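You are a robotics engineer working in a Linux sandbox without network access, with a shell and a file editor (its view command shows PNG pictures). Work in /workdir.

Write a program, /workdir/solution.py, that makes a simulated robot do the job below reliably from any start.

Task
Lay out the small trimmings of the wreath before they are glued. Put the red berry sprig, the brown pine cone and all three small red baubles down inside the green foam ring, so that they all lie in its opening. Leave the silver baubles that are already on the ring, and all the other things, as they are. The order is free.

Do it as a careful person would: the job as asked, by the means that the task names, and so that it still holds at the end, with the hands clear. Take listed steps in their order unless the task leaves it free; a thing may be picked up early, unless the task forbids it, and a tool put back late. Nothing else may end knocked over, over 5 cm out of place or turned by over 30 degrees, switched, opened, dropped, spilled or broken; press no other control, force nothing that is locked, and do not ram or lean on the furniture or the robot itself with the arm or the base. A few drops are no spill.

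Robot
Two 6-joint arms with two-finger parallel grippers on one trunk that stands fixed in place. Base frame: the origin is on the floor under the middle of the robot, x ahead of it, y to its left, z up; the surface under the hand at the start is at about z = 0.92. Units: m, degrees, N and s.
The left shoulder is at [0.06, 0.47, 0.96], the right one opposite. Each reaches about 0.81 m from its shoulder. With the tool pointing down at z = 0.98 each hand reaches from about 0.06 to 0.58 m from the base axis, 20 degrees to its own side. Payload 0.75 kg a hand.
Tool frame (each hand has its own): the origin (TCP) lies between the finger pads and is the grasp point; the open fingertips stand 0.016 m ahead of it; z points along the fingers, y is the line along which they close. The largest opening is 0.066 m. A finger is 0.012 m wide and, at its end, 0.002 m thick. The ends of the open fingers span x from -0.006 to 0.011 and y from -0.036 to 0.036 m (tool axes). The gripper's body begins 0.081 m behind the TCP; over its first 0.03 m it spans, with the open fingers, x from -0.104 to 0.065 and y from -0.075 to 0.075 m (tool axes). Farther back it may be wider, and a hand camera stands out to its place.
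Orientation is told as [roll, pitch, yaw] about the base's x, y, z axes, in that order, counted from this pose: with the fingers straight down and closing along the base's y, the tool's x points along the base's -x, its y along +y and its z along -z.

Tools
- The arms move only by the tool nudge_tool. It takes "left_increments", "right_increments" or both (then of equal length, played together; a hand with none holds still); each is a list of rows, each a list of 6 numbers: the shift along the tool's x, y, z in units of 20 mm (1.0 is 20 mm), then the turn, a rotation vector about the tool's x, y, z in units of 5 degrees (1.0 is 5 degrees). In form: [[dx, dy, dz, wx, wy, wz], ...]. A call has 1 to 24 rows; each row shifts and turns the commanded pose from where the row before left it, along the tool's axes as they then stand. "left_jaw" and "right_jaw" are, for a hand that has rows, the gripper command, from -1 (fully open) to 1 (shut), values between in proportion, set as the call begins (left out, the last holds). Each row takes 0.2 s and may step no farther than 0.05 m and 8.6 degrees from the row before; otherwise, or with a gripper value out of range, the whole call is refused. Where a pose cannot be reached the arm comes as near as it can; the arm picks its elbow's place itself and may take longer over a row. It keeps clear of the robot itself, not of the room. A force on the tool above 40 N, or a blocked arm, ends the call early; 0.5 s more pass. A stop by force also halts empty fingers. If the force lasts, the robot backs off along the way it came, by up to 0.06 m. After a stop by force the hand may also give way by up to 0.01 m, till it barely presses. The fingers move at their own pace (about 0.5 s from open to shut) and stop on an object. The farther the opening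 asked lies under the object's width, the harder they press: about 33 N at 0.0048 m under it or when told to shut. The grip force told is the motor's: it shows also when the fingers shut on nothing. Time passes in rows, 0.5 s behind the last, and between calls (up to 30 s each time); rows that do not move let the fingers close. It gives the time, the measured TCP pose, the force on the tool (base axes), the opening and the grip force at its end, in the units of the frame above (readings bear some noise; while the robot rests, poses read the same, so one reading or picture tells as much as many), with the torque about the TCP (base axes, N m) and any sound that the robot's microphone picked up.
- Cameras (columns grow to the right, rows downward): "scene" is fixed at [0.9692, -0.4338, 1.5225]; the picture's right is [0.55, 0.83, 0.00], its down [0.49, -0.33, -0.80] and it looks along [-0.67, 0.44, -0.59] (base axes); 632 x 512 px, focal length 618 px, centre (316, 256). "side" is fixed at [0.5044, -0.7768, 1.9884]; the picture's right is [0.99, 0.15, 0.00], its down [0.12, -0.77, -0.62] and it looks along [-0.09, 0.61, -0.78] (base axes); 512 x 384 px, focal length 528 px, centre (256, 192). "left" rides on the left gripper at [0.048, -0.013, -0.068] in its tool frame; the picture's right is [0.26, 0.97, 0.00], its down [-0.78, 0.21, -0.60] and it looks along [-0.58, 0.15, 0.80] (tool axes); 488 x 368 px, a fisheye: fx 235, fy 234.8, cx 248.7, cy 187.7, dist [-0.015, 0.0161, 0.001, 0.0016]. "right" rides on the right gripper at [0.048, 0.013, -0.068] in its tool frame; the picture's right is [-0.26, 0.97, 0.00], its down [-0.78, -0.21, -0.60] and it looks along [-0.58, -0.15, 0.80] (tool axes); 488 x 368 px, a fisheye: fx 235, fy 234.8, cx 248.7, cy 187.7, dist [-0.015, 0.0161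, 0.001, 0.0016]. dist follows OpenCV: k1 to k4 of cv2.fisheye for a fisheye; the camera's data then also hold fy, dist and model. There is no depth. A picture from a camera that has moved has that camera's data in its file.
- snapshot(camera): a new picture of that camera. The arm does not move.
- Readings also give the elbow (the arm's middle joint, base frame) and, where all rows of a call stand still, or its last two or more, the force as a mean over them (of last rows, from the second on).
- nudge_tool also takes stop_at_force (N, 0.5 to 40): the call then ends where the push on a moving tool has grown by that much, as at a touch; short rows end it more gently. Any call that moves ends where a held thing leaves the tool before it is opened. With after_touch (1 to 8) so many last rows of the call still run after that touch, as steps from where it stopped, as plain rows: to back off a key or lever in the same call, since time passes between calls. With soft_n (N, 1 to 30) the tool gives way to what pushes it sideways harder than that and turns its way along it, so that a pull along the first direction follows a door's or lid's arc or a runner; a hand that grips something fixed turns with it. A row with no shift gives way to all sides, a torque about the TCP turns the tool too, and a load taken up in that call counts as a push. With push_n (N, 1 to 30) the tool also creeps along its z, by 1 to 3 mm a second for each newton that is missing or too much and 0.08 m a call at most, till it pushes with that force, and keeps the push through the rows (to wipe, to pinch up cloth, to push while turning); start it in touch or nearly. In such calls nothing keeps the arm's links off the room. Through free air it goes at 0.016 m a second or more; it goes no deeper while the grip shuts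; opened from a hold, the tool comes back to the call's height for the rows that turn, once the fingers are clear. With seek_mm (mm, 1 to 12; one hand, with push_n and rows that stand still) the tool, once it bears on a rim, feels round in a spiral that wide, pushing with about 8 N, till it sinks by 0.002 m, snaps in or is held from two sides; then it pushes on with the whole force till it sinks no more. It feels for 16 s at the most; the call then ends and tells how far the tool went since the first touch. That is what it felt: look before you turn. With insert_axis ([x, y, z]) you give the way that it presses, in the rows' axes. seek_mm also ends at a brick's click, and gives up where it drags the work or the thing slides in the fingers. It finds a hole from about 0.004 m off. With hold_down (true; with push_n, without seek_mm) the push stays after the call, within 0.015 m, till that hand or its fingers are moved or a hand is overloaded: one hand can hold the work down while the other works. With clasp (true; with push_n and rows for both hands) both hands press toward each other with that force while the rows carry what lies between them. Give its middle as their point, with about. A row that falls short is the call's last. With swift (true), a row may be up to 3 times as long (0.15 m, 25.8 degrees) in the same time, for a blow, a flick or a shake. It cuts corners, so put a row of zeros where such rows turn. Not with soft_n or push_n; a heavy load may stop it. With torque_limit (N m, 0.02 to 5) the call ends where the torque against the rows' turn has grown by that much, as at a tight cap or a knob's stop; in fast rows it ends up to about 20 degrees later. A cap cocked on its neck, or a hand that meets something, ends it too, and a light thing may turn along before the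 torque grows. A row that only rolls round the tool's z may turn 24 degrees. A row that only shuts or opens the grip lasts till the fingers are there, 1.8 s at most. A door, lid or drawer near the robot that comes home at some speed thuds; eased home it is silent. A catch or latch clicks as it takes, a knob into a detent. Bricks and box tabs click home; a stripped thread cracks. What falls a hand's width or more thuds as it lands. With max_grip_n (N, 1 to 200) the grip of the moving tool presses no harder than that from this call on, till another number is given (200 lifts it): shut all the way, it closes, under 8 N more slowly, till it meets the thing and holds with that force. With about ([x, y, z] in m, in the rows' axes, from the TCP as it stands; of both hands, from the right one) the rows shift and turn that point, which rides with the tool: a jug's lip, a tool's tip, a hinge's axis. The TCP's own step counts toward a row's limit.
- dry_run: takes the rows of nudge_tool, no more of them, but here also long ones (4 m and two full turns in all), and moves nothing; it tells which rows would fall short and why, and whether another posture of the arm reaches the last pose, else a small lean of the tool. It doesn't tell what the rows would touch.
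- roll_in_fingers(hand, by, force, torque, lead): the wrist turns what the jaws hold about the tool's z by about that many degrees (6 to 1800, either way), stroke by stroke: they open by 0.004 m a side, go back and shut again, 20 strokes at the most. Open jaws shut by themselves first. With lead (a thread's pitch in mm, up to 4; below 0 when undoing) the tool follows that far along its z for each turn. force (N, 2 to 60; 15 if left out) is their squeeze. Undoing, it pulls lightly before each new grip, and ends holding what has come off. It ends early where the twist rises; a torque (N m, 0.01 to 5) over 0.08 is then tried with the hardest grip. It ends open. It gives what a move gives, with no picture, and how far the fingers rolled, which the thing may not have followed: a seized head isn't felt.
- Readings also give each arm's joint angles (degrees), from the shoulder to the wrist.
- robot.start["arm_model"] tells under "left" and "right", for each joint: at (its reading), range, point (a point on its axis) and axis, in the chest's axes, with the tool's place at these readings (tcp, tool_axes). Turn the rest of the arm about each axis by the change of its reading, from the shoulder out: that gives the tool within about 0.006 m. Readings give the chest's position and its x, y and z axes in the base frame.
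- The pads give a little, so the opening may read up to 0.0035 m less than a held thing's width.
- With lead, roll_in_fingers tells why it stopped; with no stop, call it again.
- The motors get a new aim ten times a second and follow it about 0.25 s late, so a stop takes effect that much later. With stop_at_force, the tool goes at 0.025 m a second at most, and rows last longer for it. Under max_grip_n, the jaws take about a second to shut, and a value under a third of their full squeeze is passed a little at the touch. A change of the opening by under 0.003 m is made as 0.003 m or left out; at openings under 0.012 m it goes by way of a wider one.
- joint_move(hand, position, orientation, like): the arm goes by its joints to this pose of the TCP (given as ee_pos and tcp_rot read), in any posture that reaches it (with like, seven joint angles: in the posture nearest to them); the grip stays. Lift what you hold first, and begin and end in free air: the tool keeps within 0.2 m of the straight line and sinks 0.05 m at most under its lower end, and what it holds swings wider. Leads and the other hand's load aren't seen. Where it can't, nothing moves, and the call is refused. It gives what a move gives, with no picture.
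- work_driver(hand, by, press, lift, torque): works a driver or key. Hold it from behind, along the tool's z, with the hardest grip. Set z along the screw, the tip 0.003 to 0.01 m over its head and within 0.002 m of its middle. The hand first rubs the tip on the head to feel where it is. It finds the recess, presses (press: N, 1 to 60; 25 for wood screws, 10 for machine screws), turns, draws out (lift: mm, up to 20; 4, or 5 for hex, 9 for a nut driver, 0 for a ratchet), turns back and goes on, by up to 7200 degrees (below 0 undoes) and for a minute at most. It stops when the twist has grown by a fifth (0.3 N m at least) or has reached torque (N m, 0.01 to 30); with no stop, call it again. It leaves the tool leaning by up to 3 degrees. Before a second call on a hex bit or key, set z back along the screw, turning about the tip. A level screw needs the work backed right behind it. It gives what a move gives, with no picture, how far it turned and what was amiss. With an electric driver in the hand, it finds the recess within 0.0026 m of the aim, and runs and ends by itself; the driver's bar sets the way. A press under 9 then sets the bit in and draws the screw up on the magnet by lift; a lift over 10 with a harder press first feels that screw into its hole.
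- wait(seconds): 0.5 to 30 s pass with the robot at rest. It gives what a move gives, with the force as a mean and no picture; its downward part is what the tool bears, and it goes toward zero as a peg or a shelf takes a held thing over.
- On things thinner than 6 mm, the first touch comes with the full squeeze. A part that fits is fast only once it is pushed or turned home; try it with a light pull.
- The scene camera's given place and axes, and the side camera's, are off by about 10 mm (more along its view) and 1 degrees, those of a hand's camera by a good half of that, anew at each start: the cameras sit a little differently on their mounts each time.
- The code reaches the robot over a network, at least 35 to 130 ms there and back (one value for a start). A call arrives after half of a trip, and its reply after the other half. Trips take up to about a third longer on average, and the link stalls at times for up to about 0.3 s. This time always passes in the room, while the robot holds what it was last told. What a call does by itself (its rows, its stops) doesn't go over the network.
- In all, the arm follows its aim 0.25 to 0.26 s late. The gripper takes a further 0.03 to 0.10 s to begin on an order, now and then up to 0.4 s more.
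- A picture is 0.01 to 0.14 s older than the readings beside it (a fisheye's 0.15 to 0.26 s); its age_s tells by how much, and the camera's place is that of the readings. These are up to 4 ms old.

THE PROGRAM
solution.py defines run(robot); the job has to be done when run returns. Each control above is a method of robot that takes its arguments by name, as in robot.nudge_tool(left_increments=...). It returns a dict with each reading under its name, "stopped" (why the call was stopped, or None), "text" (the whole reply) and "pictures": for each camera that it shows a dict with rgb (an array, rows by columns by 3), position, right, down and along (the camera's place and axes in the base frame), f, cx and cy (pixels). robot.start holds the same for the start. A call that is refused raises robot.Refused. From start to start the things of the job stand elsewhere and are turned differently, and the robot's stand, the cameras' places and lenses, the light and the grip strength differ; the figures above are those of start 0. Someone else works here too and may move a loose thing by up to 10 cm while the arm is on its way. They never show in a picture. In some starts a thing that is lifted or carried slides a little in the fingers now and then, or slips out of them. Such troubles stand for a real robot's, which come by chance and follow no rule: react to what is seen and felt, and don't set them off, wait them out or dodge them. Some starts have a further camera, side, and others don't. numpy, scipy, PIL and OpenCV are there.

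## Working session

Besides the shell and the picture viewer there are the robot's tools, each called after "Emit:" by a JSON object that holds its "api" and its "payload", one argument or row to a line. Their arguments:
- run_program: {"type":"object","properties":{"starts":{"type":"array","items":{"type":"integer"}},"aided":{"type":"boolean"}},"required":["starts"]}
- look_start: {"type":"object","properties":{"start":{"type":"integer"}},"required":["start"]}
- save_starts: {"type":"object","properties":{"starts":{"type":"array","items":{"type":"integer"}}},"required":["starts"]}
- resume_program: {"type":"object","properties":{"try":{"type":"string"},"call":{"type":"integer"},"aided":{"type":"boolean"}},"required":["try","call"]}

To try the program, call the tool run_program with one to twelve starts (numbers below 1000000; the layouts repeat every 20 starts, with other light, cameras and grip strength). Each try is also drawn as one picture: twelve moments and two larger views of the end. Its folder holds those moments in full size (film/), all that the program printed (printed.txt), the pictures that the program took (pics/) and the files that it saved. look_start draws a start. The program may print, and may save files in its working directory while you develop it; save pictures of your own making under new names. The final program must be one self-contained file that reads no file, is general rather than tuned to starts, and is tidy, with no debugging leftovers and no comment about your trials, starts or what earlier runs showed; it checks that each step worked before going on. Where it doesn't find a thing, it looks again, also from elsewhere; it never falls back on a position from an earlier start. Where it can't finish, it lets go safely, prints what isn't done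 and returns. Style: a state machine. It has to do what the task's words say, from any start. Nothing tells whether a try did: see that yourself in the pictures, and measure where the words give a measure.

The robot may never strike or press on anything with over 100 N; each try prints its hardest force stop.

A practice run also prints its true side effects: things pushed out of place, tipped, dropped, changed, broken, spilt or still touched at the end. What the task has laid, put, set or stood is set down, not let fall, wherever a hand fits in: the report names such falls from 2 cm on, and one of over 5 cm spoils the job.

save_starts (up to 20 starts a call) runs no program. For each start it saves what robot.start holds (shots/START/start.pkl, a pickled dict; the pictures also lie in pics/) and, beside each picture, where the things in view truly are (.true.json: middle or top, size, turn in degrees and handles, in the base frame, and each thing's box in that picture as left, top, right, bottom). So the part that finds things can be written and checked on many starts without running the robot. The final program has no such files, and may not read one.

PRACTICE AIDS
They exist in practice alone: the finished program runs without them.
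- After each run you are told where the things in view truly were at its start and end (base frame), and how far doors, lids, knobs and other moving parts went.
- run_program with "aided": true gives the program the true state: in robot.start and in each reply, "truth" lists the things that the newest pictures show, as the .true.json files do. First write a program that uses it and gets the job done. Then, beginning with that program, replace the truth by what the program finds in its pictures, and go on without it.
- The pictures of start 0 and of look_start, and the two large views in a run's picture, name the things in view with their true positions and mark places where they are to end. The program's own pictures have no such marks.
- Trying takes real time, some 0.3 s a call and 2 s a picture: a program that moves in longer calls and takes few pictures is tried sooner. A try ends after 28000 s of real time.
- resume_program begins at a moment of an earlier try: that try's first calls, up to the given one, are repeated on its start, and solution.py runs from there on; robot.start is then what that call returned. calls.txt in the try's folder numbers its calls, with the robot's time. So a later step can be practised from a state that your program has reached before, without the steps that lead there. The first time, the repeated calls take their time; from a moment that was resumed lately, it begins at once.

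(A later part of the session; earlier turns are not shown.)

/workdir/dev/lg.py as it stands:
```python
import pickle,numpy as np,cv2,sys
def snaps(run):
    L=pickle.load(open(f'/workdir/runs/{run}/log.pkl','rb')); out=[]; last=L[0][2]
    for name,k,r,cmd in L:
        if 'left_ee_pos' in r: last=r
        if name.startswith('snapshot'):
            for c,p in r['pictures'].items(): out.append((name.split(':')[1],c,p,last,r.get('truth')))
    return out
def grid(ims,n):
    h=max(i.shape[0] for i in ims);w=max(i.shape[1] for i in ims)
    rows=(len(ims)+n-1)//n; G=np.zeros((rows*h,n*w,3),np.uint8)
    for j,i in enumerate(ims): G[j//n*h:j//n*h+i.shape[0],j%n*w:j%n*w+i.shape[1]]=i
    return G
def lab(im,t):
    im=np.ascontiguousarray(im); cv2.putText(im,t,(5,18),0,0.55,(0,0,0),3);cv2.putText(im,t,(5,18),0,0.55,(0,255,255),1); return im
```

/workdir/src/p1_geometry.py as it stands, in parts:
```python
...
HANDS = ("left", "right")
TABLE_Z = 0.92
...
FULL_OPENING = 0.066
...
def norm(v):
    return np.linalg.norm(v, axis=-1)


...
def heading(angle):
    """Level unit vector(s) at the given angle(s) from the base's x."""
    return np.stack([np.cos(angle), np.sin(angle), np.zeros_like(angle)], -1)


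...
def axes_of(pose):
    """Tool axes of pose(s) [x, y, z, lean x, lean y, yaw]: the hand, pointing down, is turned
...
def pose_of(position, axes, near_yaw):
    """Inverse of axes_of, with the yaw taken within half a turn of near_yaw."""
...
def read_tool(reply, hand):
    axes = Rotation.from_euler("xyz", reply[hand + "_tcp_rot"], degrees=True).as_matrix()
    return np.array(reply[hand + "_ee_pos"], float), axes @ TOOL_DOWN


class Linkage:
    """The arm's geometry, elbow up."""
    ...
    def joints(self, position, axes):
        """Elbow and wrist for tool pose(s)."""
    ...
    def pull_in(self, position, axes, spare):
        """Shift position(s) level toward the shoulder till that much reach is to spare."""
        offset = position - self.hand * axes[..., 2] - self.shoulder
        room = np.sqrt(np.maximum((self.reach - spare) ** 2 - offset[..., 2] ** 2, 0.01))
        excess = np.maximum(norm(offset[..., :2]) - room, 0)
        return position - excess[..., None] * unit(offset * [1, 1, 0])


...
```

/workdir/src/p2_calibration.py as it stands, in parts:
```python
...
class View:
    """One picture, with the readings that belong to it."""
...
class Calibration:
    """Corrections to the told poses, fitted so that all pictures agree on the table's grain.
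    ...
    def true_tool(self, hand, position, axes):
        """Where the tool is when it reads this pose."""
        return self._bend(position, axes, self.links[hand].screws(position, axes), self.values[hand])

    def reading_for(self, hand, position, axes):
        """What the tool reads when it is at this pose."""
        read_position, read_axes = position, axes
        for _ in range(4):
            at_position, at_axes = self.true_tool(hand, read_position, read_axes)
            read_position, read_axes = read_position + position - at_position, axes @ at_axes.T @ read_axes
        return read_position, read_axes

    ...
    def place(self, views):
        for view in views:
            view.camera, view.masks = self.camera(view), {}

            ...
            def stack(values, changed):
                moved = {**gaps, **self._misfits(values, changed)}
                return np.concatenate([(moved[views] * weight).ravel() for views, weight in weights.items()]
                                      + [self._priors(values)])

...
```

View /workdir/start0/pics/000_scene.png

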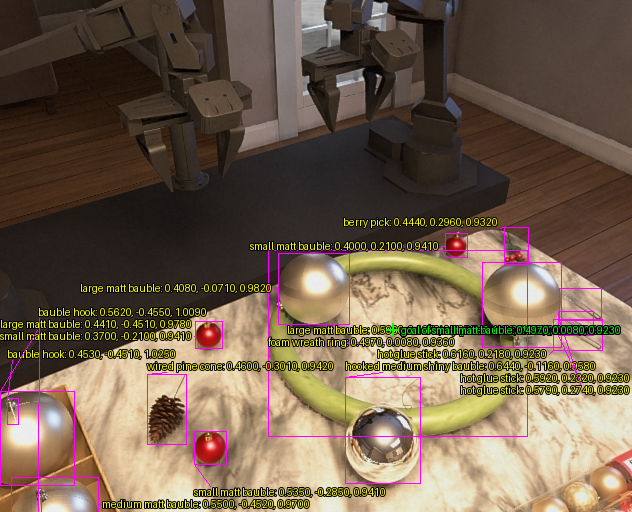

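```bash
cd /workdir/dev && python3 -c "
from lg import *
for run in ('003_start0','003_start6'):
    print([(t,c) for t,c,p,l,T in snaps(run)])
ims=[]
for run in ('003_start0','003_start6'):
    S=[x for x in snaps(run) if x[0].startswith(('sprig','cone'))]
    for t,c,p,l,T in S: print(run,t,c,l[c+'_ee_pos'] if c in('left','right') else '')
"
```

```text
[('ball1.12', 'right'), ('ball1.05', 'right'), ('ball1', 'right'), ('ball0.975', 'right'), ('ball', 'scene'), ('cone1.08', 'right'), ('cone1.02', 'right'), ('cone0.985', 'right'), ('cone', 'scene'), ('ring', 'right'), ('ring', 'scene'), ('ring', 'side'), ('ring', 'right'), ('ring', 'scene'), ('ring', 'side'), ('sprig1.08', 'left'), ('sprig1.02', 'left'), ('sprig0.975', 'left'), ('sprig', 'scene'), ('sprig', 'side'), ('half', 'left'), ('shut', 'left')]
[('ball1.12', 'right'), ('ball1.05', 'right'), ('ball1', 'right'), ('ball0.975', 'right'), ('ball', 'scene'), ('cone1.08', 'right'), ('cone1.02', 'right'), ('cone0.985', 'right'), ('cone', 'scene'), ('ring', 'right'), ('ring', 'scene'), ('ring', 'side'), ('ring', 'right'), ('ring', 'scene'), ('ring', 'side'), ('sprig1.08', 'left'), ('sprig1.02', 'left'), ('sprig0.975', 'left'), ('sprig', 'scene'), ('sprig', 'side'), ('half', 'left'), ('shut', 'left')]
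003_start0 cone1.08 right [0.457, -0.3014, 1.0822]
003_start0 cone1.02 right [0.4602, -0.3003, 1.0192]
003_start0 cone0.985 right [0.4587, -0.3006, 0.9891]
003_start0 cone scene 
003_start0 sprig1.08 left [0.4477, 0.2955, 1.0709]
003_start0 sprig1.02 left [0.4454, 0.2962, 1.0126]
003_start0 sprig0.975 left [0.4452, 0.296, 0.9793]
003_start0 sprig scene 
003_start0 sprig side 
003_start6 cone1.08 right [0.3945, -0.2805, 1.0725]
003_start6 cone1.02 right [0.3942, -0.281, 1.0173]
003_start6 cone0.985 right [0.3932, -0.2817, 0.9882]
003_start6 cone scene 
003_start6 sprig1.08 left [0.4047, 0.3144, 1.0744]
003_start6 sprig1.02 left [0.4025, 0.3152, 1.0172]
003_start6 sprig0.975 left [0.4018, 0.3155, 0.9823]
003_start6 sprig scene 
003_start6 sprig side 
```

```bash
cd /workdir/dev && python3 -c "
from lg import *
ims=[]
for run in ('003_start0','003_start6'):
    S=[x for x in snaps(run) if x[0] in('sprig1.02','sprig0.975','cone1.02')]
    for t,c,p,l,T in S: ims.append(lab(p['rgb'][...,::-1],t))
cv2.imwrite('a.png',grid(ims,3))
"
```

```text
(no output)
```

View /workdir/dev/a.png

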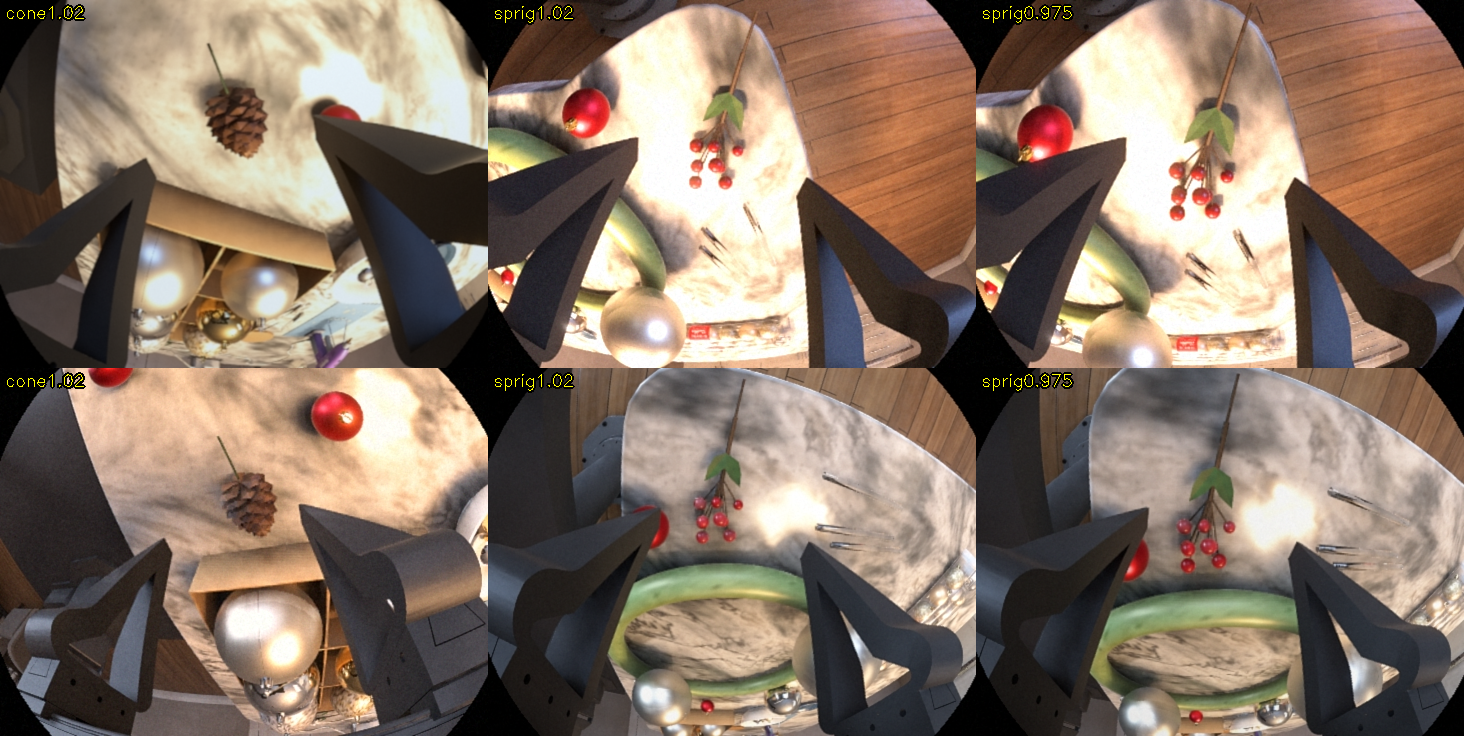

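```bash
cd /workdir && cat > src/p5_rig.py <<'EOF'


# ---------------------------------------------------------------------------- motion

class Rig:
    """The robot, its newest readings, and the pose that each arm was last told."""
    ROW_TIME, ROW_TURN, MOVING_ROWS, STILL_ROWS = 0.2, np.radians(7), 22, 2

    def __init__(self, robot):
        self.robot, self.reply = robot, robot.start
        self.links = {hand: Linkage(robot.start, hand) for hand in HANDS}
        self.fixed_cameras = [name for name in robot.start["pictures"] if name not in HANDS]
        self.calibration = Calibration(self.links, [*self.fixed_cameras, *HANDS])
        self.commands = {hand: read_tool(robot.start, hand) for hand in HANDS}

    def _true_pose(self, hand, position, axes):
        position, axes = self.calibration.true_tool(hand, position, axes)
        link = self.links[hand]
        return pose_of(position, axes, link.bearing(link.joints(position, axes)[1]))

    def pose(self, hand):
        return self._true_pose(hand, *read_tool(self.reply, hand))

    def aim(self, hand):
        return self._true_pose(hand, *self.commands[hand])

    def lag(self, hand):
        """How far the soft arm rests short of its command."""
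        return self.aim(hand) - self.pose(hand)

    def opening(self, hand):
        return self.reply[hand + "_grip_width"]

    def look(self, name):
        view = View(name, self.robot.snapshot(camera=name)["pictures"][name], self.reply, self.links)
        self.calibration.place([view])
        return view

    def _send(self, hand, poses, opening=None, **options):
        """Play one row for each pose and come to rest; returns whether all rows were played."""
        rows, (last_position, last_axes) = [], self.commands[hand]
        for pose in poses:
            position, axes = self.calibration.reading_for(hand, pose[:3], axes_of(pose))
            position = self.links[hand].pull_in(position, axes, 0.003)
            rotation = Rotation.from_matrix(last_axes.T @ axes).as_rotvec(degrees=True)
            rows.append([*((position - last_position) @ last_axes / 0.02).tolist(), *(rotation / 5).tolist()])
            last_position, last_axes = position, axes
        options[hand + "_increments"] = rows + [[0.0] * 6] * self.STILL_ROWS
        if opening is not None:
            options[hand + "_jaw"] = float(np.clip(1 - 2 * opening / FULL_OPENING, -1, 1))
        self.reply = self.robot.nudge_tool(**options)
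        whole = not self.reply["stopped"] and not any("out of reach" in key for key in self.reply)
        self.commands[hand] = (last_position, last_axes) if whole else read_tool(self.reply, hand)
        return whole

    def glide(self, hand, waypoints, speed, **options):
        """Lead the command through the waypoints, easing in and out."""
        path = np.vstack([self.aim(hand), waypoints])
        steps = np.diff(path, axis=0)
        marks = np.cumsum(np.r_[0, np.maximum(norm(steps[:, :3]) / (speed * self.ROW_TIME),
                                              norm(steps[:, 3:]) / self.ROW_TURN) + 1e-6])
        calls = int(np.ceil(1.5 * marks[-1] / self.MOVING_ROWS))
        share = np.linspace(0, 1, max(3, int(np.ceil(1.5 * marks[-1] / calls))) + 1)[1:]
        for call in range(calls):
            at = (call + share ** 2 * (3 - 2 * share)) * marks[-1] / calls
            if not self._send(hand, np.stack([np.interp(at, marks, column) for column in path.T], 1), **options):
                return False
        return True

    def set_jaws(self, hand, opening, **options):
        return self._send(hand, [self.aim(hand)] * 3, opening, **options)
EOF
cat > src/tmp_look.py <<'EOF'


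def look_pose(link, point, height, twist=0.0, least_tilt=0.0):
    """The most upright pose at that height from which the hand's camera sees the point well."""
    bearing = link.bearing(point)
    for tilt in np.radians(np.arange(least_tilt, 41, 2)):
        pose = np.r_[0, 0, 0, tilt * heading(bearing)[:2], bearing + twist]
        axes = axes_of(pose)
        camera, sight = axes @ [0.048, 0, -0.068], axes @ [-0.21, 0, 0.98]
        pose[:3] = point + sight * (height + camera[2] - point[2]) / sight[2] - camera
        within = link.pull_in(pose[:3], axes, 0.03)
        if np.allclose(within, pose[:3]):
            break
    return np.r_[within, pose[3:]]
EOF
cat > dev/logtail.py <<'EOF'


import pickle as _pickle, traceback as _tb
class _Log:
    def __init__(s, robot):
        s._r = robot; s.start = robot.start; s.Refused = robot.Refused; s.log = [('start', None, robot.start, None)]; s.tag = ''
    def __getattr__(s, name):
        def call(**k):
            r = getattr(s._r, name)(**k); s.log.append((name + ':' + s.tag, k, r, None)); return r
        return call
_run = run
def run(robot):
    r = _Log(robot)
    try: _run(r)
    finally: _pickle.dump(r.log, open('log.pkl', 'wb'))
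EOF
cat > dev/probe_survey.py <<'EOF'


def run(robot):
    rig = Rig(robot)
    ring = np.array([t for t in robot.start['truth'] if 'ring' in t['name']][0]['centre']); ring[2] = TABLE_Z
    park = {h: np.array([0.22, 0.40 * rig.links[h].side, 1.17, 0, 0, 0]) for h in HANDS}
    for h in HANDS: rig.glide(h, park[h], 0.15)
    robot.tag = 'parked'
    for c in rig.fixed_cameras: rig.look(c)
    robot.tag = 'survey'
    for h in HANDS:
        L = rig.links[h]; s = L.side
        for off, z, tw, lt in (((-0.06, 0.28), 1.14, 0.0, 0), ((0.0, 0.25), 1.13, -1.1, 0), ((0.12, 0.26), 1.13, 0.6, 24), ((0, 0.04), 1.17, 0, 0)):
            p = look_pose(L, ring + [off[0], off[1] * s, 0], z, tw * s, lt)
            ok = rig.glide(h, p, 0.15); rig.look(h)
            if not ok: print(h, 'stopped', rig.reply['text'][:200])
        rig.glide(h, park[h], 0.15)
    print(rig.reply['time_s'])
EOF
cat src/p1_geometry.py src/p2_calibration.py src/tmp_look.py src/p5_rig.py dev/probe_survey.py dev/logtail.py > solution.py && python3 -c "import solution"
```

```text
(no output)
```

Emit:
{"api": "run_program", "payload": {
  "starts": [0,1,2,3,5,7,9,10,13,17,18,19],
  "aided": true
}}

```text
start 0: the program ran to its end; ended at 52 s after 24 calls; force stops 0; side effects: none; picture: runs/006_start0/film.png
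truly, at the start (base frame, m): berry pick middle [0.444, 0.296, 0.932], turned 141.0 degrees; foam wreath ring middle [0.497, 0.008, 0.936], turned 90.0 degrees; wired pine cone middle [0.46, -0.301, 0.942], turned 130.0 degrees; small matt bauble middle [0.37, -0.21, 0.941], turned 90.0 degrees; small matt bauble middle [0.4, 0.21, 0.941], turned 90.0 degrees; small matt bauble middle [0.535, -0.285, 0.941], turned 8.0 degrees; large matt bauble middle [0.408, -0.071, 0.982], turned -6.0 degrees; bauble hook middle [0.453, -0.451, 1.025], turned to 118.0 degrees (shut -118.0, open 118.0); large matt bauble middle [0.596, 0.127, 0.995], turned 51.0 degrees; large matt bauble middle [0.441, -0.451, 0.978], turned 90.0 degrees; hooked medium shiny bauble middle [0.644, -0.116, 0.958], turned -168.0 degrees; bauble hook middle [0.562, -0.455, 1.009], turned to 118.0 degrees (shut -118.0, open 118.0); medium matt bauble middle [0.55, -0.452, 0.97], turned 74.0 degrees; hot glue stick middle [0.592, 0.232, 0.923], turned -85.0 degrees; hot glue stick middle [0.579, 0.274, 0.923], turned -92.0 degrees; hot glue stick middle [0.616, 0.218, 0.923], turned -84.0 degrees
truly, at the end (base frame, m): berry pick middle [0.444, 0.296, 0.932], turned 141.0 degrees; foam wreath ring middle [0.497, 0.008, 0.936], turned 90.0 degrees; wired pine cone middle [0.46, -0.301, 0.942], turned 130.0 degrees; small matt bauble middle [0.37, -0.21, 0.941], turned 90.0 degrees; small matt bauble middle [0.4, 0.21, 0.941], turned 90.0 degrees; small matt bauble middle [0.535, -0.285, 0.941], turned 8.0 degrees; bauble hook middle [0.453, -0.451, 1.025], turned to 118.0 degrees (shut -118.0, open 118.0); large matt bauble middle [0.441, -0.451, 0.978], turned 90.0 degrees; large shiny bauble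 middle [0.441, -0.56, 0.978], turned -155.0 degrees; bauble hook middle [0.562, -0.455, 1.009], turned to 118.0 degrees (shut -118.0, open 118.0); medium matt bauble middle [0.55, -0.452, 0.97], turned 74.0 degrees; divided bauble box middle [0.495, -0.56, 0.945], turned 90.0 degrees; large glitter bauble middle [0.441, -0.668, 0.978], turned -41.0 degrees; medium shiny gold bauble middle [0.55, -0.56, 0.97], turned -172.0 degrees; large matt bauble middle [0.408, -0.071, 0.982], turned -6.0 degrees
truly, parts that move: bauble hook turns from -118 (shut) to 118 (open) degrees: 118 at the start, 118 to 118 on the way, 118 at the end; bauble hook turns from -118 (shut) to 118 (open) degrees: 118 at the start, 118 to 118 on the way, 118 at the end; bauble hook turns from -118 (shut) to 118 (open) degrees: 118 at the start, 118 to 118 on the way, 118 at the end; bauble hook turns from -118 (shut) to 118 (open) degrees: 118 at the start, 118 to 118 on the way, 118 at the end
51.7

start 1: the program ran to its end; ended at 49 s after 24 calls; force stops 0; side effects: none; picture: runs/006_start1/film.png
truly, at the start (base frame, m): berry pick middle [0.396, 0.236, 0.932], turned -172.0 degrees; foam wreath ring middle [0.447, -0.042, 0.936], turned 90.0 degrees; wired pine cone middle [0.333, -0.361, 0.942], turned 62.0 degrees; small matt bauble middle [0.32, -0.26, 0.941], turned 90.0 degrees; small matt bauble middle [0.35, 0.16, 0.941], turned 90.0 degrees; small matt bauble middle [0.456, -0.391, 0.941], turned 70.0 degrees; large matt bauble middle [0.358, -0.121, 0.982], turned -6.0 degrees; large matt bauble middle [0.391, -0.501, 0.978], turned 90.0 degrees; hooked medium shiny bauble middle [0.594, -0.166, 0.958], turned -168.0 degrees; medium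 matt bauble middle [0.5, -0.502, 0.97], turned 74.0 degrees; hot glue stick middle [0.529, 0.224, 0.923], turned -92.0 degrees; large matt bauble middle [0.546, 0.077, 0.995], turned 51.0 degrees; hot glue stick middle [0.542, 0.182, 0.923], turned -85.0 degrees; large shiny bauble middle [0.391, -0.61, 0.978], turned -155.0 degrees
truly, at the end (base frame, m): berry pick middle [0.396, 0.236, 0.932], turned -172.0 degrees; foam wreath ring middle [0.447, -0.042, 0.936], turned 90.0 degrees; wired pine cone middle [0.333, -0.361, 0.942], turned 62.0 degrees; small matt bauble middle [0.32, -0.26, 0.941], turned 90.0 degrees; small matt bauble middle [0.35, 0.16, 0.941], turned 90.0 degrees; small matt bauble middle [0.456, -0.391, 0.941], turned 70.0 degrees; large matt bauble middle [0.391, -0.501, 0.978], turned 90.0 degrees; large shiny bauble middle [0.391, -0.61, 0.978], turned -155.0 degrees; medium matt bauble middle [0.5, -0.502, 0.97], turned 74.0 degrees; large matt bauble middle [0.358, -0.121, 0.982], turned -6.0 degrees; divided bauble box middle [0.445, -0.61, 0.945], turned 90.0 degrees; medium shiny gold bauble middle [0.5, -0.61, 0.97], turned -172.0 degrees; large glitter bauble middle [0.391, -0.718, 0.978], turned -41.0 degrees; hot glue stick middle [0.529, 0.224, 0.923], turned -92.0 degrees
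truly, parts that move: bauble hook turns from -118 (shut) to 118 (open) degrees: 118 at the start, 118 to 118 on the way, 118 at the end; bauble hook turns from -118 (shut) to 118 (open) degrees: 118 at the start, 118 to 118 on the way, 118 at the end; bauble hook turns from -118 (shut) to 118 (open) degrees: 118 at the start, 118 to 118 on the way, 118 at the end
49.2

start 2: the program ran to its end; ended at 51 s after 24 calls; force stops 0; side effects: none; picture: runs/006_start2/film.png
truly, at the start (base frame, m): berry pick middle [0.426, 0.216, 0.932], turned 5.0 degrees; foam wreath ring middle [0.497, -0.042, 0.936], turned 90.0 degrees; wired pine cone middle [0.452, -0.321, 0.942], turned 121.0 degrees; small matt bauble middle [0.37, -0.26, 0.941], turned 90.0 degrees; small matt bauble middle [0.4, 0.16, 0.941], turned 90.0 degrees; small matt bauble middle [0.625, -0.283, 0.941], turned -156.0 degrees; large matt bauble middle [0.408, -0.121, 0.982], turned -6.0 degrees; large matt bauble middle [0.441, -0.501, 0.978], turned 90.0 degrees; hooked medium shiny bauble middle [0.644, -0.166, 0.958], turned -168.0 degrees; large matt bauble middle [0.596, 0.077, 0.995], turned 51.0 degrees; hot glue stick middle [0.579, 0.224, 0.923], turned -92.0 degrees; medium matt bauble middle [0.55, -0.502, 0.97], turned 74.0 degrees
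truly, at the end (base frame, m): berry pick middle [0.426, 0.216, 0.932], turned 5.0 degrees; foam wreath ring middle [0.497, -0.042, 0.936], turned 90.0 degrees; wired pine cone middle [0.452, -0.321, 0.942], turned 121.0 degrees; small matt bauble middle [0.37, -0.26, 0.941], turned 90.0 degrees; small matt bauble middle [0.4, 0.16, 0.941], turned 90.0 degrees; small matt bauble middle [0.625, -0.283, 0.941], turned -156.0 degrees; large matt bauble middle [0.441, -0.501, 0.978], turned 90.0 degrees; large shiny bauble middle [0.441, -0.61, 0.978], turned -155.0 degrees; large matt bauble middle [0.408, -0.121, 0.982], turned -6.0 degrees; medium matt bauble middle [0.55, -0.502, 0.97], turned 74.0 degrees; divided bauble box middle [0.495, -0.61, 0.945], turned 90.0 degrees; large glitter bauble middle [0.441, -0.718, 0.978], turned -41.0 degrees; medium shiny gold bauble middle [0.55, -0.61, 0.97], turned -172.0 degrees
truly, parts that move: bauble hook turns from -118 (shut) to 118 (open) degrees: 118 at the start, 118 to 118 on the way, 118 at the end; bauble hook turns from -118 (shut) to 118 (open) degrees: 118 at the start, 118 to 118 on the way, 118 at the end; bauble hook turns from -118 (shut) to 118 (open) degrees: 118 at the start, 118 to 118 on the way, 118 at the end
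51.1

start 3: the program ran to its end; ended at 49 s after 24 calls; force stops 0; side effects: none; picture: runs/006_start3/film.png
truly, at the start (base frame, m): berry pick middle [0.385, 0.243, 0.932], turned 152.0 degrees; foam wreath ring middle [0.447, -0.042, 0.936], turned 90.0 degrees; wired pine cone middle [0.393, -0.304, 0.942], turned -10.0 degrees; small matt bauble middle [0.32, -0.26, 0.941], turned 90.0 degrees; small matt bauble middle [0.35, 0.16, 0.941], turned 90.0 degrees; small matt bauble middle [0.606, -0.333, 0.941], turned 118.0 degrees; large matt bauble middle [0.358, -0.121, 0.982], turned -6.0 degrees; hooked medium shiny bauble middle [0.594, -0.166, 0.958], turned -168.0 degrees; large matt bauble middle [0.391, -0.501, 0.978], turned 90.0 degrees; large matt bauble middle [0.546, 0.077, 0.995], turned 51.0 degrees; hot glue stick middle [0.529, 0.224, 0.923], turned -92.0 degrees; medium matt bauble middle [0.5, -0.502, 0.97], turned 74.0 degrees; hot glue stick middle [0.542, 0.182, 0.923], turned -85.0 degrees
truly, at the end (base frame, m): berry pick middle [0.385, 0.243, 0.932], turned 152.0 degrees; foam wreath ring middle [0.447, -0.042, 0.936], turned 90.0 degrees; wired pine cone middle [0.393, -0.304, 0.942], turned -10.0 degrees; small matt bauble middle [0.32, -0.26, 0.941], turned 90.0 degrees; small matt bauble middle [0.35, 0.16, 0.941], turned 90.0 degrees; small matt bauble middle [0.606, -0.333, 0.941], turned 118.0 degrees; large matt bauble middle [0.391, -0.501, 0.978], turned 90.0 degrees; large shiny bauble middle [0.391, -0.61, 0.978], turned -155.0 degrees; medium matt bauble middle [0.5, -0.502, 0.97], turned 74.0 degrees; large matt bauble middle [0.358, -0.121, 0.982], turned -6.0 degrees; divided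 bauble box middle [0.445, -0.61, 0.945], turned 90.0 degrees; medium shiny gold bauble middle [0.5, -0.61, 0.97], turned -172.0 degrees; large glitter bauble middle [0.391, -0.718, 0.978], turned -41.0 degrees; hot glue stick middle [0.529, 0.224, 0.923], turned -92.0 degrees
truly, parts that move: bauble hook turns from -118 (shut) to 118 (open) degrees: 118 at the start, 118 to 118 on the way, 118 at the end; bauble hook turns from -118 (shut) to 118 (open) degrees: 118 at the start, 118 to 118 on the way, 118 at the end; bauble hook turns from -118 (shut) to 118 (open) degrees: 118 at the start, 118 to 118 on the way, 118 at the end
49.4

start 5: the program ran to its end; ended at 52 s after 24 calls; force stops 0; side effects: none; picture: runs/006_start5/film.png
truly, at the start (base frame, m): berry pick middle [0.387, 0.441, 0.932], turned -179.0 degrees; foam wreath ring middle [0.447, 0.158, 0.936], turned 90.0 degrees; wired pine cone middle [0.342, -0.182, 0.942], turned 134.0 degrees; small matt bauble middle [0.32, -0.06, 0.941], turned 90.0 degrees; small matt bauble middle [0.377, 0.376, 0.941], turned -125.0 degrees; small matt bauble middle [0.471, -0.198, 0.941], turned -171.0 degrees; large glitter bauble middle [0.391, -0.518, 0.978], turned -41.0 degrees; large shiny bauble middle [0.391, -0.41, 0.978], turned -155.0 degrees; large matt bauble middle [0.358, 0.079, 0.982], turned -6.0 degrees; large matt bauble middle [0.391, -0.301, 0.978], turned 90.0 degrees; divided bauble box middle [0.445, -0.41, 0.945], turned 90.0 degrees; medium glitter bauble middle [0.5, -0.519, 0.97], turned -57.0 degrees; medium shiny gold bauble middle [0.5, -0.41, 0.97], turned -172.0 degrees; large matt bauble middle [0.546, 0.277, 0.995], turned 51.0 degrees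; medium matt bauble middle [0.5, -0.302, 0.97], turned 74.0 degrees; hot glue stick middle [0.598, -0.478, 0.923], turned 4.0 degrees
truly, at the end (base frame, m): berry pick middle [0.387, 0.441, 0.932], turned -179.0 degrees; foam wreath ring middle [0.447, 0.158, 0.936], turned 90.0 degrees; wired pine cone middle [0.342, -0.182, 0.942], turned 134.0 degrees; small matt bauble middle [0.32, -0.06, 0.941], turned 90.0 degrees; small matt bauble middle [0.377, 0.376, 0.941], turned -125.0 degrees; small matt bauble middle [0.471, -0.198, 0.941], turned -171.0 degrees; large shiny bauble middle [0.391, -0.41, 0.978], turned -155.0 degrees; large matt bauble middle [0.391, -0.301, 0.978], turned 90.0 degrees; large glitter bauble middle [0.391, -0.518, 0.978], turned -41.0 degrees; divided bauble box middle [0.445, -0.41, 0.945], turned 90.0 degrees; medium shiny gold bauble middle [0.5, -0.41, 0.97], turned -172.0 degrees; medium matt bauble middle [0.5, -0.302, 0.97], turned 74.0 degrees; medium glitter bauble middle [0.5, -0.519, 0.97], turned -57.0 degrees; large matt bauble middle [0.546, 0.277, 0.995], turned 51.0 degrees; large matt bauble middle [0.358, 0.079, 0.982], turned -6.0 degrees; hot glue stick middle [0.529, 0.424, 0.923], turned -92.0 degrees
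truly, parts that move: bauble hook turns from -118 (shut) to 118 (open) degrees: 65.2 at the start, 65.2 to 118 on the way, 118 at the end
51.8

start 7: the program ran to its end; ended at 52 s after 24 calls; force stops 0; side effects: none; picture: runs/006_start7/film.png
truly, at the start (base frame, m): berry pick middle [0.441, 0.326, 0.932], turned 90.0 degrees; foam wreath ring middle [0.497, 0.058, 0.936], turned 90.0 degrees; wired pine cone middle [0.476, -0.18, 0.942], turned -37.0 degrees; small matt bauble middle [0.37, -0.16, 0.941], turned 90.0 degrees; small matt bauble middle [0.4, 0.26, 0.941], turned 90.0 degrees; small matt bauble middle [0.643, -0.222, 0.941], turned -40.0 degrees; large matt bauble middle [0.408, -0.021, 0.982], turned -6.0 degrees; large matt bauble middle [0.596, 0.177, 0.995], turned 51.0 degrees; large matt bauble middle [0.441, -0.401, 0.978], turned 90.0 degrees; hot glue stick middle [0.592, 0.282, 0.923], turned -85.0 degrees; hot glue stick middle [0.579, 0.324, 0.923], turned -92.0 degrees; hot glue stick middle [0.616, 0.268, 0.923], turned -84.0 degrees; hooked medium shiny bauble middle [0.644, -0.066, 0.958], turned -168.0 degrees; medium matt bauble middle [0.55, -0.402, 0.97], turned 74.0 degrees
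truly, at the end (base frame, m): berry pick middle [0.441, 0.326, 0.932], turned 90.0 degrees; foam wreath ring middle [0.497, 0.058, 0.936], turned 90.0 degrees; wired pine cone middle [0.476, -0.18, 0.942], turned -37.0 degrees; small matt bauble middle [0.37, -0.16, 0.941], turned 90.0 degrees; small matt bauble middle [0.4, 0.26, 0.941], turned 90.0 degrees; small matt bauble middle [0.643, -0.222, 0.941], turned -40.0 degrees; large matt bauble middle [0.441, -0.401, 0.978], turned 90.0 degrees; large shiny bauble middle [0.441, -0.51, 0.978], turned -155.0 degrees; large glitter bauble middle [0.441, -0.618, 0.978], turned -41.0 degrees; divided bauble box middle [0.495, -0.51, 0.945], turned 90.0 degrees; medium matt bauble middle [0.55, -0.402, 0.97], turned 74.0 degrees; medium shiny gold bauble middle [0.55, -0.51, 0.97], turned -172.0 degrees; medium glitter bauble middle [0.55, -0.619, 0.97], turned -57.0 degrees; hot glue stick middle [0.579, 0.324, 0.923], turned -92.0 degrees
truly, parts that move: bauble hook turns from -118 (shut) to 118 (open) degrees: 65.2 at the start, 65.2 to 65.2 on the way, 65.2 at the end; bauble hook turns from -118 (shut) to 118 (open) degrees: 118 at the start, 118 to 118 on the way, 118 at the end; bauble hook turns from -118 (shut) to 118 (open) degrees: 118 at the start, 118 to 118 on the way, 118 at the end; bauble hook turns from -118 (shut) to 118 (open) degrees: 118 at the start, 118 to 118 on the way, 118 at the end
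52.2

start 9: the program ran to its end; ended at 49 s after 24 calls; force stops 0; side effects: none; picture: runs/006_start9/film.png
truly, at the start (base frame, m): berry pick middle [0.421, 0.223, 0.932], turned 95.0 degrees; foam wreath ring middle [0.447, -0.042, 0.936], turned 90.0 degrees; wired pine cone middle [0.37, -0.334, 0.942], turned -152.0 degrees; small matt bauble middle [0.32, -0.26, 0.941], turned 90.0 degrees; small matt bauble middle [0.349, 0.21, 0.941], turned -105.0 degrees; small matt bauble middle [0.519, -0.39, 0.941], turned 118.0 degrees; large matt bauble middle [0.358, -0.121, 0.982], turned -6.0 degrees; large matt bauble middle [0.391, -0.501, 0.978], turned 90.0 degrees; medium matt bauble middle [0.5, -0.502, 0.97], turned 74.0 degrees; hooked medium shiny bauble middle [0.594, -0.166, 0.958], turned -168.0 degrees; large shiny bauble middle [0.391, -0.61, 0.978], turned -155.0 degrees; hot glue stick middle [0.529, 0.224, 0.923], turned -92.0 degrees; small shiny bauble middle [0.637, -0.431, 0.948], turned 90.0 degrees; divided bauble box middle [0.445, -0.61, 0.945], turned 90.0 degrees; medium shiny gold bauble middle [0.5, -0.61, 0.97], turned -172.0 degrees; small shiny bauble middle [0.633, -0.466, 0.948], turned 135.0 degrees
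truly, at the end (base frame, m): berry pick middle [0.421, 0.223, 0.932], turned 95.0 degrees; foam wreath ring middle [0.447, -0.042, 0.936], turned 90.0 degrees; wired pine cone middle [0.37, -0.334, 0.942], turned -152.0 degrees; small matt bauble middle [0.32, -0.26, 0.941], turned 90.0 degrees; small matt bauble middle [0.349, 0.21, 0.941], turned -105.0 degrees; small matt bauble middle [0.519, -0.39, 0.941], turned 118.0 degrees; large matt bauble middle [0.391, -0.501, 0.978], turned 90.0 degrees; large shiny bauble middle [0.391, -0.61, 0.978], turned -155.0 degrees; medium matt bauble middle [0.5, -0.502, 0.97], turned 74.0 degrees; large matt bauble middle [0.358, -0.121, 0.982], turned -6.0 degrees; divided bauble box middle [0.445, -0.61, 0.945], turned 90.0 degrees; medium shiny gold bauble middle [0.5, -0.61, 0.97], turned -172.0 degrees; large glitter bauble middle [0.391, -0.718, 0.978], turned -41.0 degrees; hot glue stick middle [0.529, 0.224, 0.923], turned -92.0 degrees
truly, parts that move: bauble hook turns from -118 (shut) to 118 (open) degrees: 118 at the start, 118 to 118 on the way, 118 at the end; bauble hook turns from -118 (shut) to 118 (open) degrees: 118 at the start, 118 to 118 on the way, 118 at the end; bauble hook turns from -118 (shut) to 118 (open) degrees: 118 at the start, 118 to 118 on the way, 118 at the end
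48.8

start 10: the program ran to its end; ended at 53 s after 24 calls; force stops 0; side effects: none; picture: runs/006_start10/film.png
truly, at the start (base frame, m): berry pick middle [0.441, 0.276, 0.932], turned 90.0 degrees; foam wreath ring middle [0.497, 0.008, 0.936], turned 90.0 degrees; wired pine cone middle [0.479, -0.282, 0.942], turned 164.0 degrees; small matt bauble middle [0.37, -0.21, 0.941], turned 90.0 degrees; small matt bauble middle [0.4, 0.21, 0.941], turned 90.0 degrees; small matt bauble middle [0.572, -0.217, 0.941], turned -176.0 degrees; large matt bauble middle [0.408, -0.071, 0.982], turned -6.0 degrees; large matt bauble middle [0.596, 0.127, 0.995], turned 51.0 degrees; large matt bauble middle [0.441, -0.451, 0.978], turned 90.0 degrees; hot glue stick middle [0.592, 0.232, 0.923], turned -85.0 degrees; hot glue stick middle [0.579, 0.274, 0.923], turned -92.0 degrees; hot glue stick middle [0.616, 0.218, 0.923], turned -84.0 degrees; hooked medium shiny bauble middle [0.644, -0.116, 0.958], turned -168.0 degrees
truly, at the end (base frame, m): berry pick middle [0.441, 0.276, 0.932], turned 90.0 degrees; foam wreath ring middle [0.497, 0.008, 0.936], turned 90.0 degrees; wired pine cone middle [0.479, -0.282, 0.942], turned 164.0 degrees; small matt bauble middle [0.37, -0.21, 0.941], turned 90.0 degrees; small matt bauble middle [0.4, 0.21, 0.941], turned 90.0 degrees; small matt bauble middle [0.572, -0.217, 0.941], turned -176.0 degrees; large matt bauble middle [0.441, -0.451, 0.978], turned 90.0 degrees; large shiny bauble middle [0.441, -0.56, 0.978], turned -155.0 degrees; medium matt bauble middle [0.55, -0.452, 0.97], turned 74.0 degrees; divided bauble box middle [0.495, -0.56, 0.945], turned 90.0 degrees; large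 glitter bauble middle [0.441, -0.668, 0.978], turned -41.0 degrees; medium shiny gold bauble middle [0.55, -0.56, 0.97], turned -172.0 degrees; large matt bauble middle [0.408, -0.071, 0.982], turned -6.0 degrees
truly, parts that move: bauble hook turns from -118 (shut) to 118 (open) degrees: 118 at the start, 118 to 118 on the way, 118 at the end; bauble hook turns from -118 (shut) to 118 (open) degrees: 118 at the start, 118 to 118 on the way, 118 at the end; bauble hook turns from -118 (shut) to 118 (open) degrees: 118 at the start, 118 to 118 on the way, 118 at the end
52.9

start 13: the program ran to its end; ended at 53 s after 24 calls; force stops 0; side effects: none; picture: runs/006_start13/film.png
truly, at the start (base frame, m): berry pick middle [0.391, 0.376, 0.932], turned 90.0 degrees; foam wreath ring middle [0.447, 0.108, 0.936], turned 90.0 degrees; wired pine cone middle [0.416, -0.144, 0.942], turned 41.0 degrees; small matt bauble middle [0.32, -0.11, 0.941], turned 90.0 degrees; small matt bauble middle [0.444, 0.381, 0.941], turned 174.0 degrees; small matt bauble middle [0.56, -0.185, 0.941], turned 3.0 degrees; large matt bauble middle [0.358, 0.029, 0.982], turned -6.0 degrees; large matt bauble middle [0.546, 0.227, 0.995], turned 51.0 degrees; large matt bauble middle [0.391, -0.351, 0.978], turned 90.0 degrees; hooked medium shiny bauble middle [0.594, -0.016, 0.958], turned -168.0 degrees; hot glue stick middle [0.542, 0.332, 0.923], turned -85.0 degrees; hot glue stick middle [0.566, 0.318, 0.923], turned -84.0 degrees; hot glue stick middle [0.529, 0.374, 0.923], turned -92.0 degrees; medium matt bauble middle [0.5, -0.352, 0.97], turned 74.0 degrees; large shiny bauble middle [0.391, -0.46, 0.978], turned -155.0 degrees
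truly, at the end (base frame, m): berry pick middle [0.391, 0.376, 0.932], turned 90.0 degrees; foam wreath ring middle [0.447, 0.108, 0.936], turned 90.0 degrees; wired pine cone middle [0.416, -0.144, 0.942], turned 41.0 degrees; small matt bauble middle [0.32, -0.11, 0.941], turned 90.0 degrees; small matt bauble middle [0.444, 0.381, 0.941], turned 174.0 degrees; small matt bauble middle [0.56, -0.185, 0.941], turned 3.0 degrees; large matt bauble middle [0.391, -0.351, 0.978], turned 90.0 degrees; large shiny bauble middle [0.391, -0.46, 0.978], turned -155.0 degrees; large glitter bauble middle [0.391, -0.568, 0.978], turned -41.0 degrees; divided bauble box middle [0.445, -0.46, 0.945], turned 90.0 degrees; medium matt bauble middle [0.5, -0.352, 0.97], turned 74.0 degrees; medium shiny gold bauble middle [0.5, -0.46, 0.97], turned -172.0 degrees; medium glitter bauble middle [0.5, -0.569, 0.97], turned -57.0 degrees; hot glue stick middle [0.529, 0.374, 0.923], turned -92.0 degrees; large matt bauble middle [0.546, 0.227, 0.995], turned 51.0 degrees; hot glue stick middle [0.542, 0.332, 0.923], turned -85.0 degrees
truly, parts that move: bauble hook turns from -118 (shut) to 118 (open) degrees: 65.2 at the start, 65.2 to 118 on the way, 118 at the end; bauble hook turns from -118 (shut) to 118 (open) degrees: 118 at the start, 118 to 118 on the way, 118 at the end; bauble hook turns from -118 (shut) to 118 (open) degrees: 118 at the start, 118 to 118 on the way, 118 at the end
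52.6

start 17: the program ran to its end; ended at 53 s after 24 calls; force stops 0; side effects: none; picture: runs/006_start17/film.png
truly, at the start (base frame, m): berry pick middle [0.491, 0.226, 0.932], turned 90.0 degrees; foam wreath ring middle [0.547, -0.042, 0.936], turned 90.0 degrees; wired pine cone middle [0.579, -0.274, 0.942], turned -103.0 degrees; small matt bauble middle [0.42, -0.26, 0.941], turned 90.0 degrees; small matt bauble middle [0.45, 0.16, 0.941], turned 90.0 degrees; small matt bauble middle [0.716, -0.283, 0.941], turned 14.0 degrees; large matt bauble middle [0.458, -0.121, 0.982], turned -6.0 degrees
truly, at the end (base frame, m): berry pick middle [0.491, 0.226, 0.932], turned 90.0 degrees; foam wreath ring middle [0.547, -0.042, 0.936], turned 90.0 degrees; wired pine cone middle [0.579, -0.274, 0.942], turned -103.0 degrees; small matt bauble middle [0.42, -0.26, 0.941], turned 90.0 degrees; small matt bauble middle [0.45, 0.16, 0.941], turned 90.0 degrees; small matt bauble middle [0.716, -0.283, 0.941], turned 14.0 degrees; large matt bauble middle [0.491, -0.501, 0.978], turned 90.0 degrees; large shiny bauble middle [0.491, -0.61, 0.978], turned -155.0 degrees; large matt bauble middle [0.458, -0.121, 0.982], turned -6.0 degrees; medium matt bauble middle [0.6, -0.502, 0.97], turned 74.0 degrees; divided bauble box middle [0.545, -0.61, 0.945], turned 90.0 degrees
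truly, parts that move: bauble hook turns from -118 (shut) to 118 (open) degrees: 118 at the start, 118 to 118 on the way, 118 at the end; bauble hook turns from -118 (shut) to 118 (open) degrees: 118 at the start, 118 to 118 on the way, 118 at the end; bauble hook turns from -118 (shut) to 118 (open) degrees: 118 at the start, 118 to 118 on the way, 118 at the end
53.1

start 18: the program ran to its end; ended at 53 s after 24 calls; force stops 0; side effects: none; picture: runs/006_start18/film.png
truly, at the start (base frame, m): berry pick middle [0.441, 0.326, 0.932], turned 90.0 degrees; foam wreath ring middle [0.497, 0.058, 0.936], turned 90.0 degrees; wired pine cone middle [0.496, -0.186, 0.942], turned 146.0 degrees; small matt bauble middle [0.37, -0.16, 0.941], turned 90.0 degrees; small matt bauble middle [0.385, 0.343, 0.941], turned 93.0 degrees; small matt bauble middle [0.544, -0.292, 0.941], turned 69.0 degrees; large matt bauble middle [0.408, -0.021, 0.982], turned -6.0 degrees; large matt bauble middle [0.596, 0.178, 0.995], turned 51.0 degrees; large matt bauble middle [0.441, -0.401, 0.978], turned 90.0 degrees; hooked medium shiny bauble middle [0.644, -0.066, 0.958], turned -168.0 degrees; hot glue stick middle [0.592, 0.282, 0.923], turned -85.0 degrees; medium matt bauble middle [0.55, -0.401, 0.97], turned 74.0 degrees; hot glue stick middle [0.579, 0.324, 0.923], turned -92.0 degrees; hot glue stick middle [0.616, 0.268, 0.923], turned -84.0 degrees
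truly, at the end (base frame, m): berry pick middle [0.441, 0.326, 0.932], turned 90.0 degrees; foam wreath ring middle [0.497, 0.058, 0.936], turned 90.0 degrees; wired pine cone middle [0.496, -0.186, 0.942], turned 146.0 degrees; small matt bauble middle [0.37, -0.16, 0.941], turned 90.0 degrees; small matt bauble middle [0.385, 0.343, 0.941], turned 93.0 degrees; small matt bauble middle [0.544, -0.292, 0.941], turned 69.0 degrees; large matt bauble middle [0.441, -0.401, 0.978], turned 90.0 degrees; large shiny bauble middle [0.441, -0.51, 0.978], turned -155.0 degrees; large glitter bauble middle [0.441, -0.618, 0.978], turned -41.0 degrees; divided bauble box middle [0.495, -0.51, 0.945], turned 90.0 degrees; medium matt bauble middle [0.55, -0.401, 0.97], turned 74.0 degrees; medium shiny gold bauble middle [0.55, -0.51, 0.97], turned -172.0 degrees; medium glitter bauble middle [0.55, -0.618, 0.97], turned -57.0 degrees; hot glue stick middle [0.579, 0.324, 0.923], turned -92.0 degrees
truly, parts that move: bauble hook turns from -118 (shut) to 118 (open) degrees: 118 at the start, 118 to 118 on the way, 118 at the end; bauble hook turns from -118 (shut) to 118 (open) degrees: 118 at the start, 118 to 118 on the way, 118 at the end; bauble hook turns from -118 (shut) to 118 (open) degrees: 118 at the start, 118 to 118 on the way, 118 at the end
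53.5

start 19: the program ran to its end; ended at 51 s after 24 calls; force stops 0; side effects: none; picture: runs/006_start19/film.png
truly, at the start (base frame, m): berry pick middle [0.374, 0.231, 0.932], turned 14.0 degrees; foam wreath ring middle [0.447, -0.042, 0.936], turned 90.0 degrees; wired pine cone middle [0.374, -0.354, 0.942], turned 122.0 degrees; small matt bauble middle [0.32, -0.26, 0.941], turned 90.0 degrees; small matt bauble middle [0.35, 0.16, 0.941], turned 90.0 degrees; small matt bauble middle [0.492, -0.327, 0.941], turned 36.0 degrees; large matt bauble middle [0.358, -0.121, 0.982], turned -6.0 degrees; large matt bauble middle [0.391, -0.501, 0.978], turned 90.0 degrees; hooked medium shiny bauble middle [0.594, -0.166, 0.958], turned -168.0 degrees; medium matt bauble middle [0.5, -0.502, 0.97], turned 74.0 degrees; hot glue stick middle [0.529, 0.224, 0.923], turned -92.0 degrees; large matt bauble middle [0.546, 0.077, 0.995], turned 51.0 degrees; large shiny bauble middle [0.391, -0.61, 0.978], turned -155.0 degrees; hot glue stick middle [0.542, 0.182, 0.923], turned -85.0 degrees
truly, at the end (base frame, m): berry pick middle [0.374, 0.231, 0.932], turned 14.0 degrees; foam wreath ring middle [0.447, -0.042, 0.936], turned 90.0 degrees; wired pine cone middle [0.374, -0.354, 0.942], turned 122.0 degrees; small matt bauble middle [0.32, -0.26, 0.941], turned 90.0 degrees; small matt bauble middle [0.35, 0.16, 0.941], turned 90.0 degrees; small matt bauble middle [0.492, -0.327, 0.941], turned 36.0 degrees; large matt bauble middle [0.391, -0.501, 0.978], turned 90.0 degrees; large shiny bauble middle [0.391, -0.61, 0.978], turned -155.0 degrees; medium matt bauble middle [0.5, -0.502, 0.97], turned 74.0 degrees; large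 matt bauble middle [0.358, -0.121, 0.982], turned -6.0 degrees; divided bauble box middle [0.445, -0.61, 0.945], turned 90.0 degrees; medium shiny gold bauble middle [0.5, -0.61, 0.97], turned -172.0 degrees; large glitter bauble middle [0.391, -0.718, 0.978], turned -41.0 degrees; hot glue stick middle [0.529, 0.224, 0.923], turned -92.0 degrees
truly, parts that move: bauble hook turns from -118 (shut) to 118 (open) degrees: 118 at the start, 118 to 118 on the way, 118 at the end; bauble hook turns from -118 (shut) to 118 (open) degrees: 118 at the start, 118 to 118 on the way, 118 at the end; bauble hook turns from -118 (shut) to 118 (open) degrees: 118 at the start, 118 to 118 on the way, 118 at the end
50.8
```

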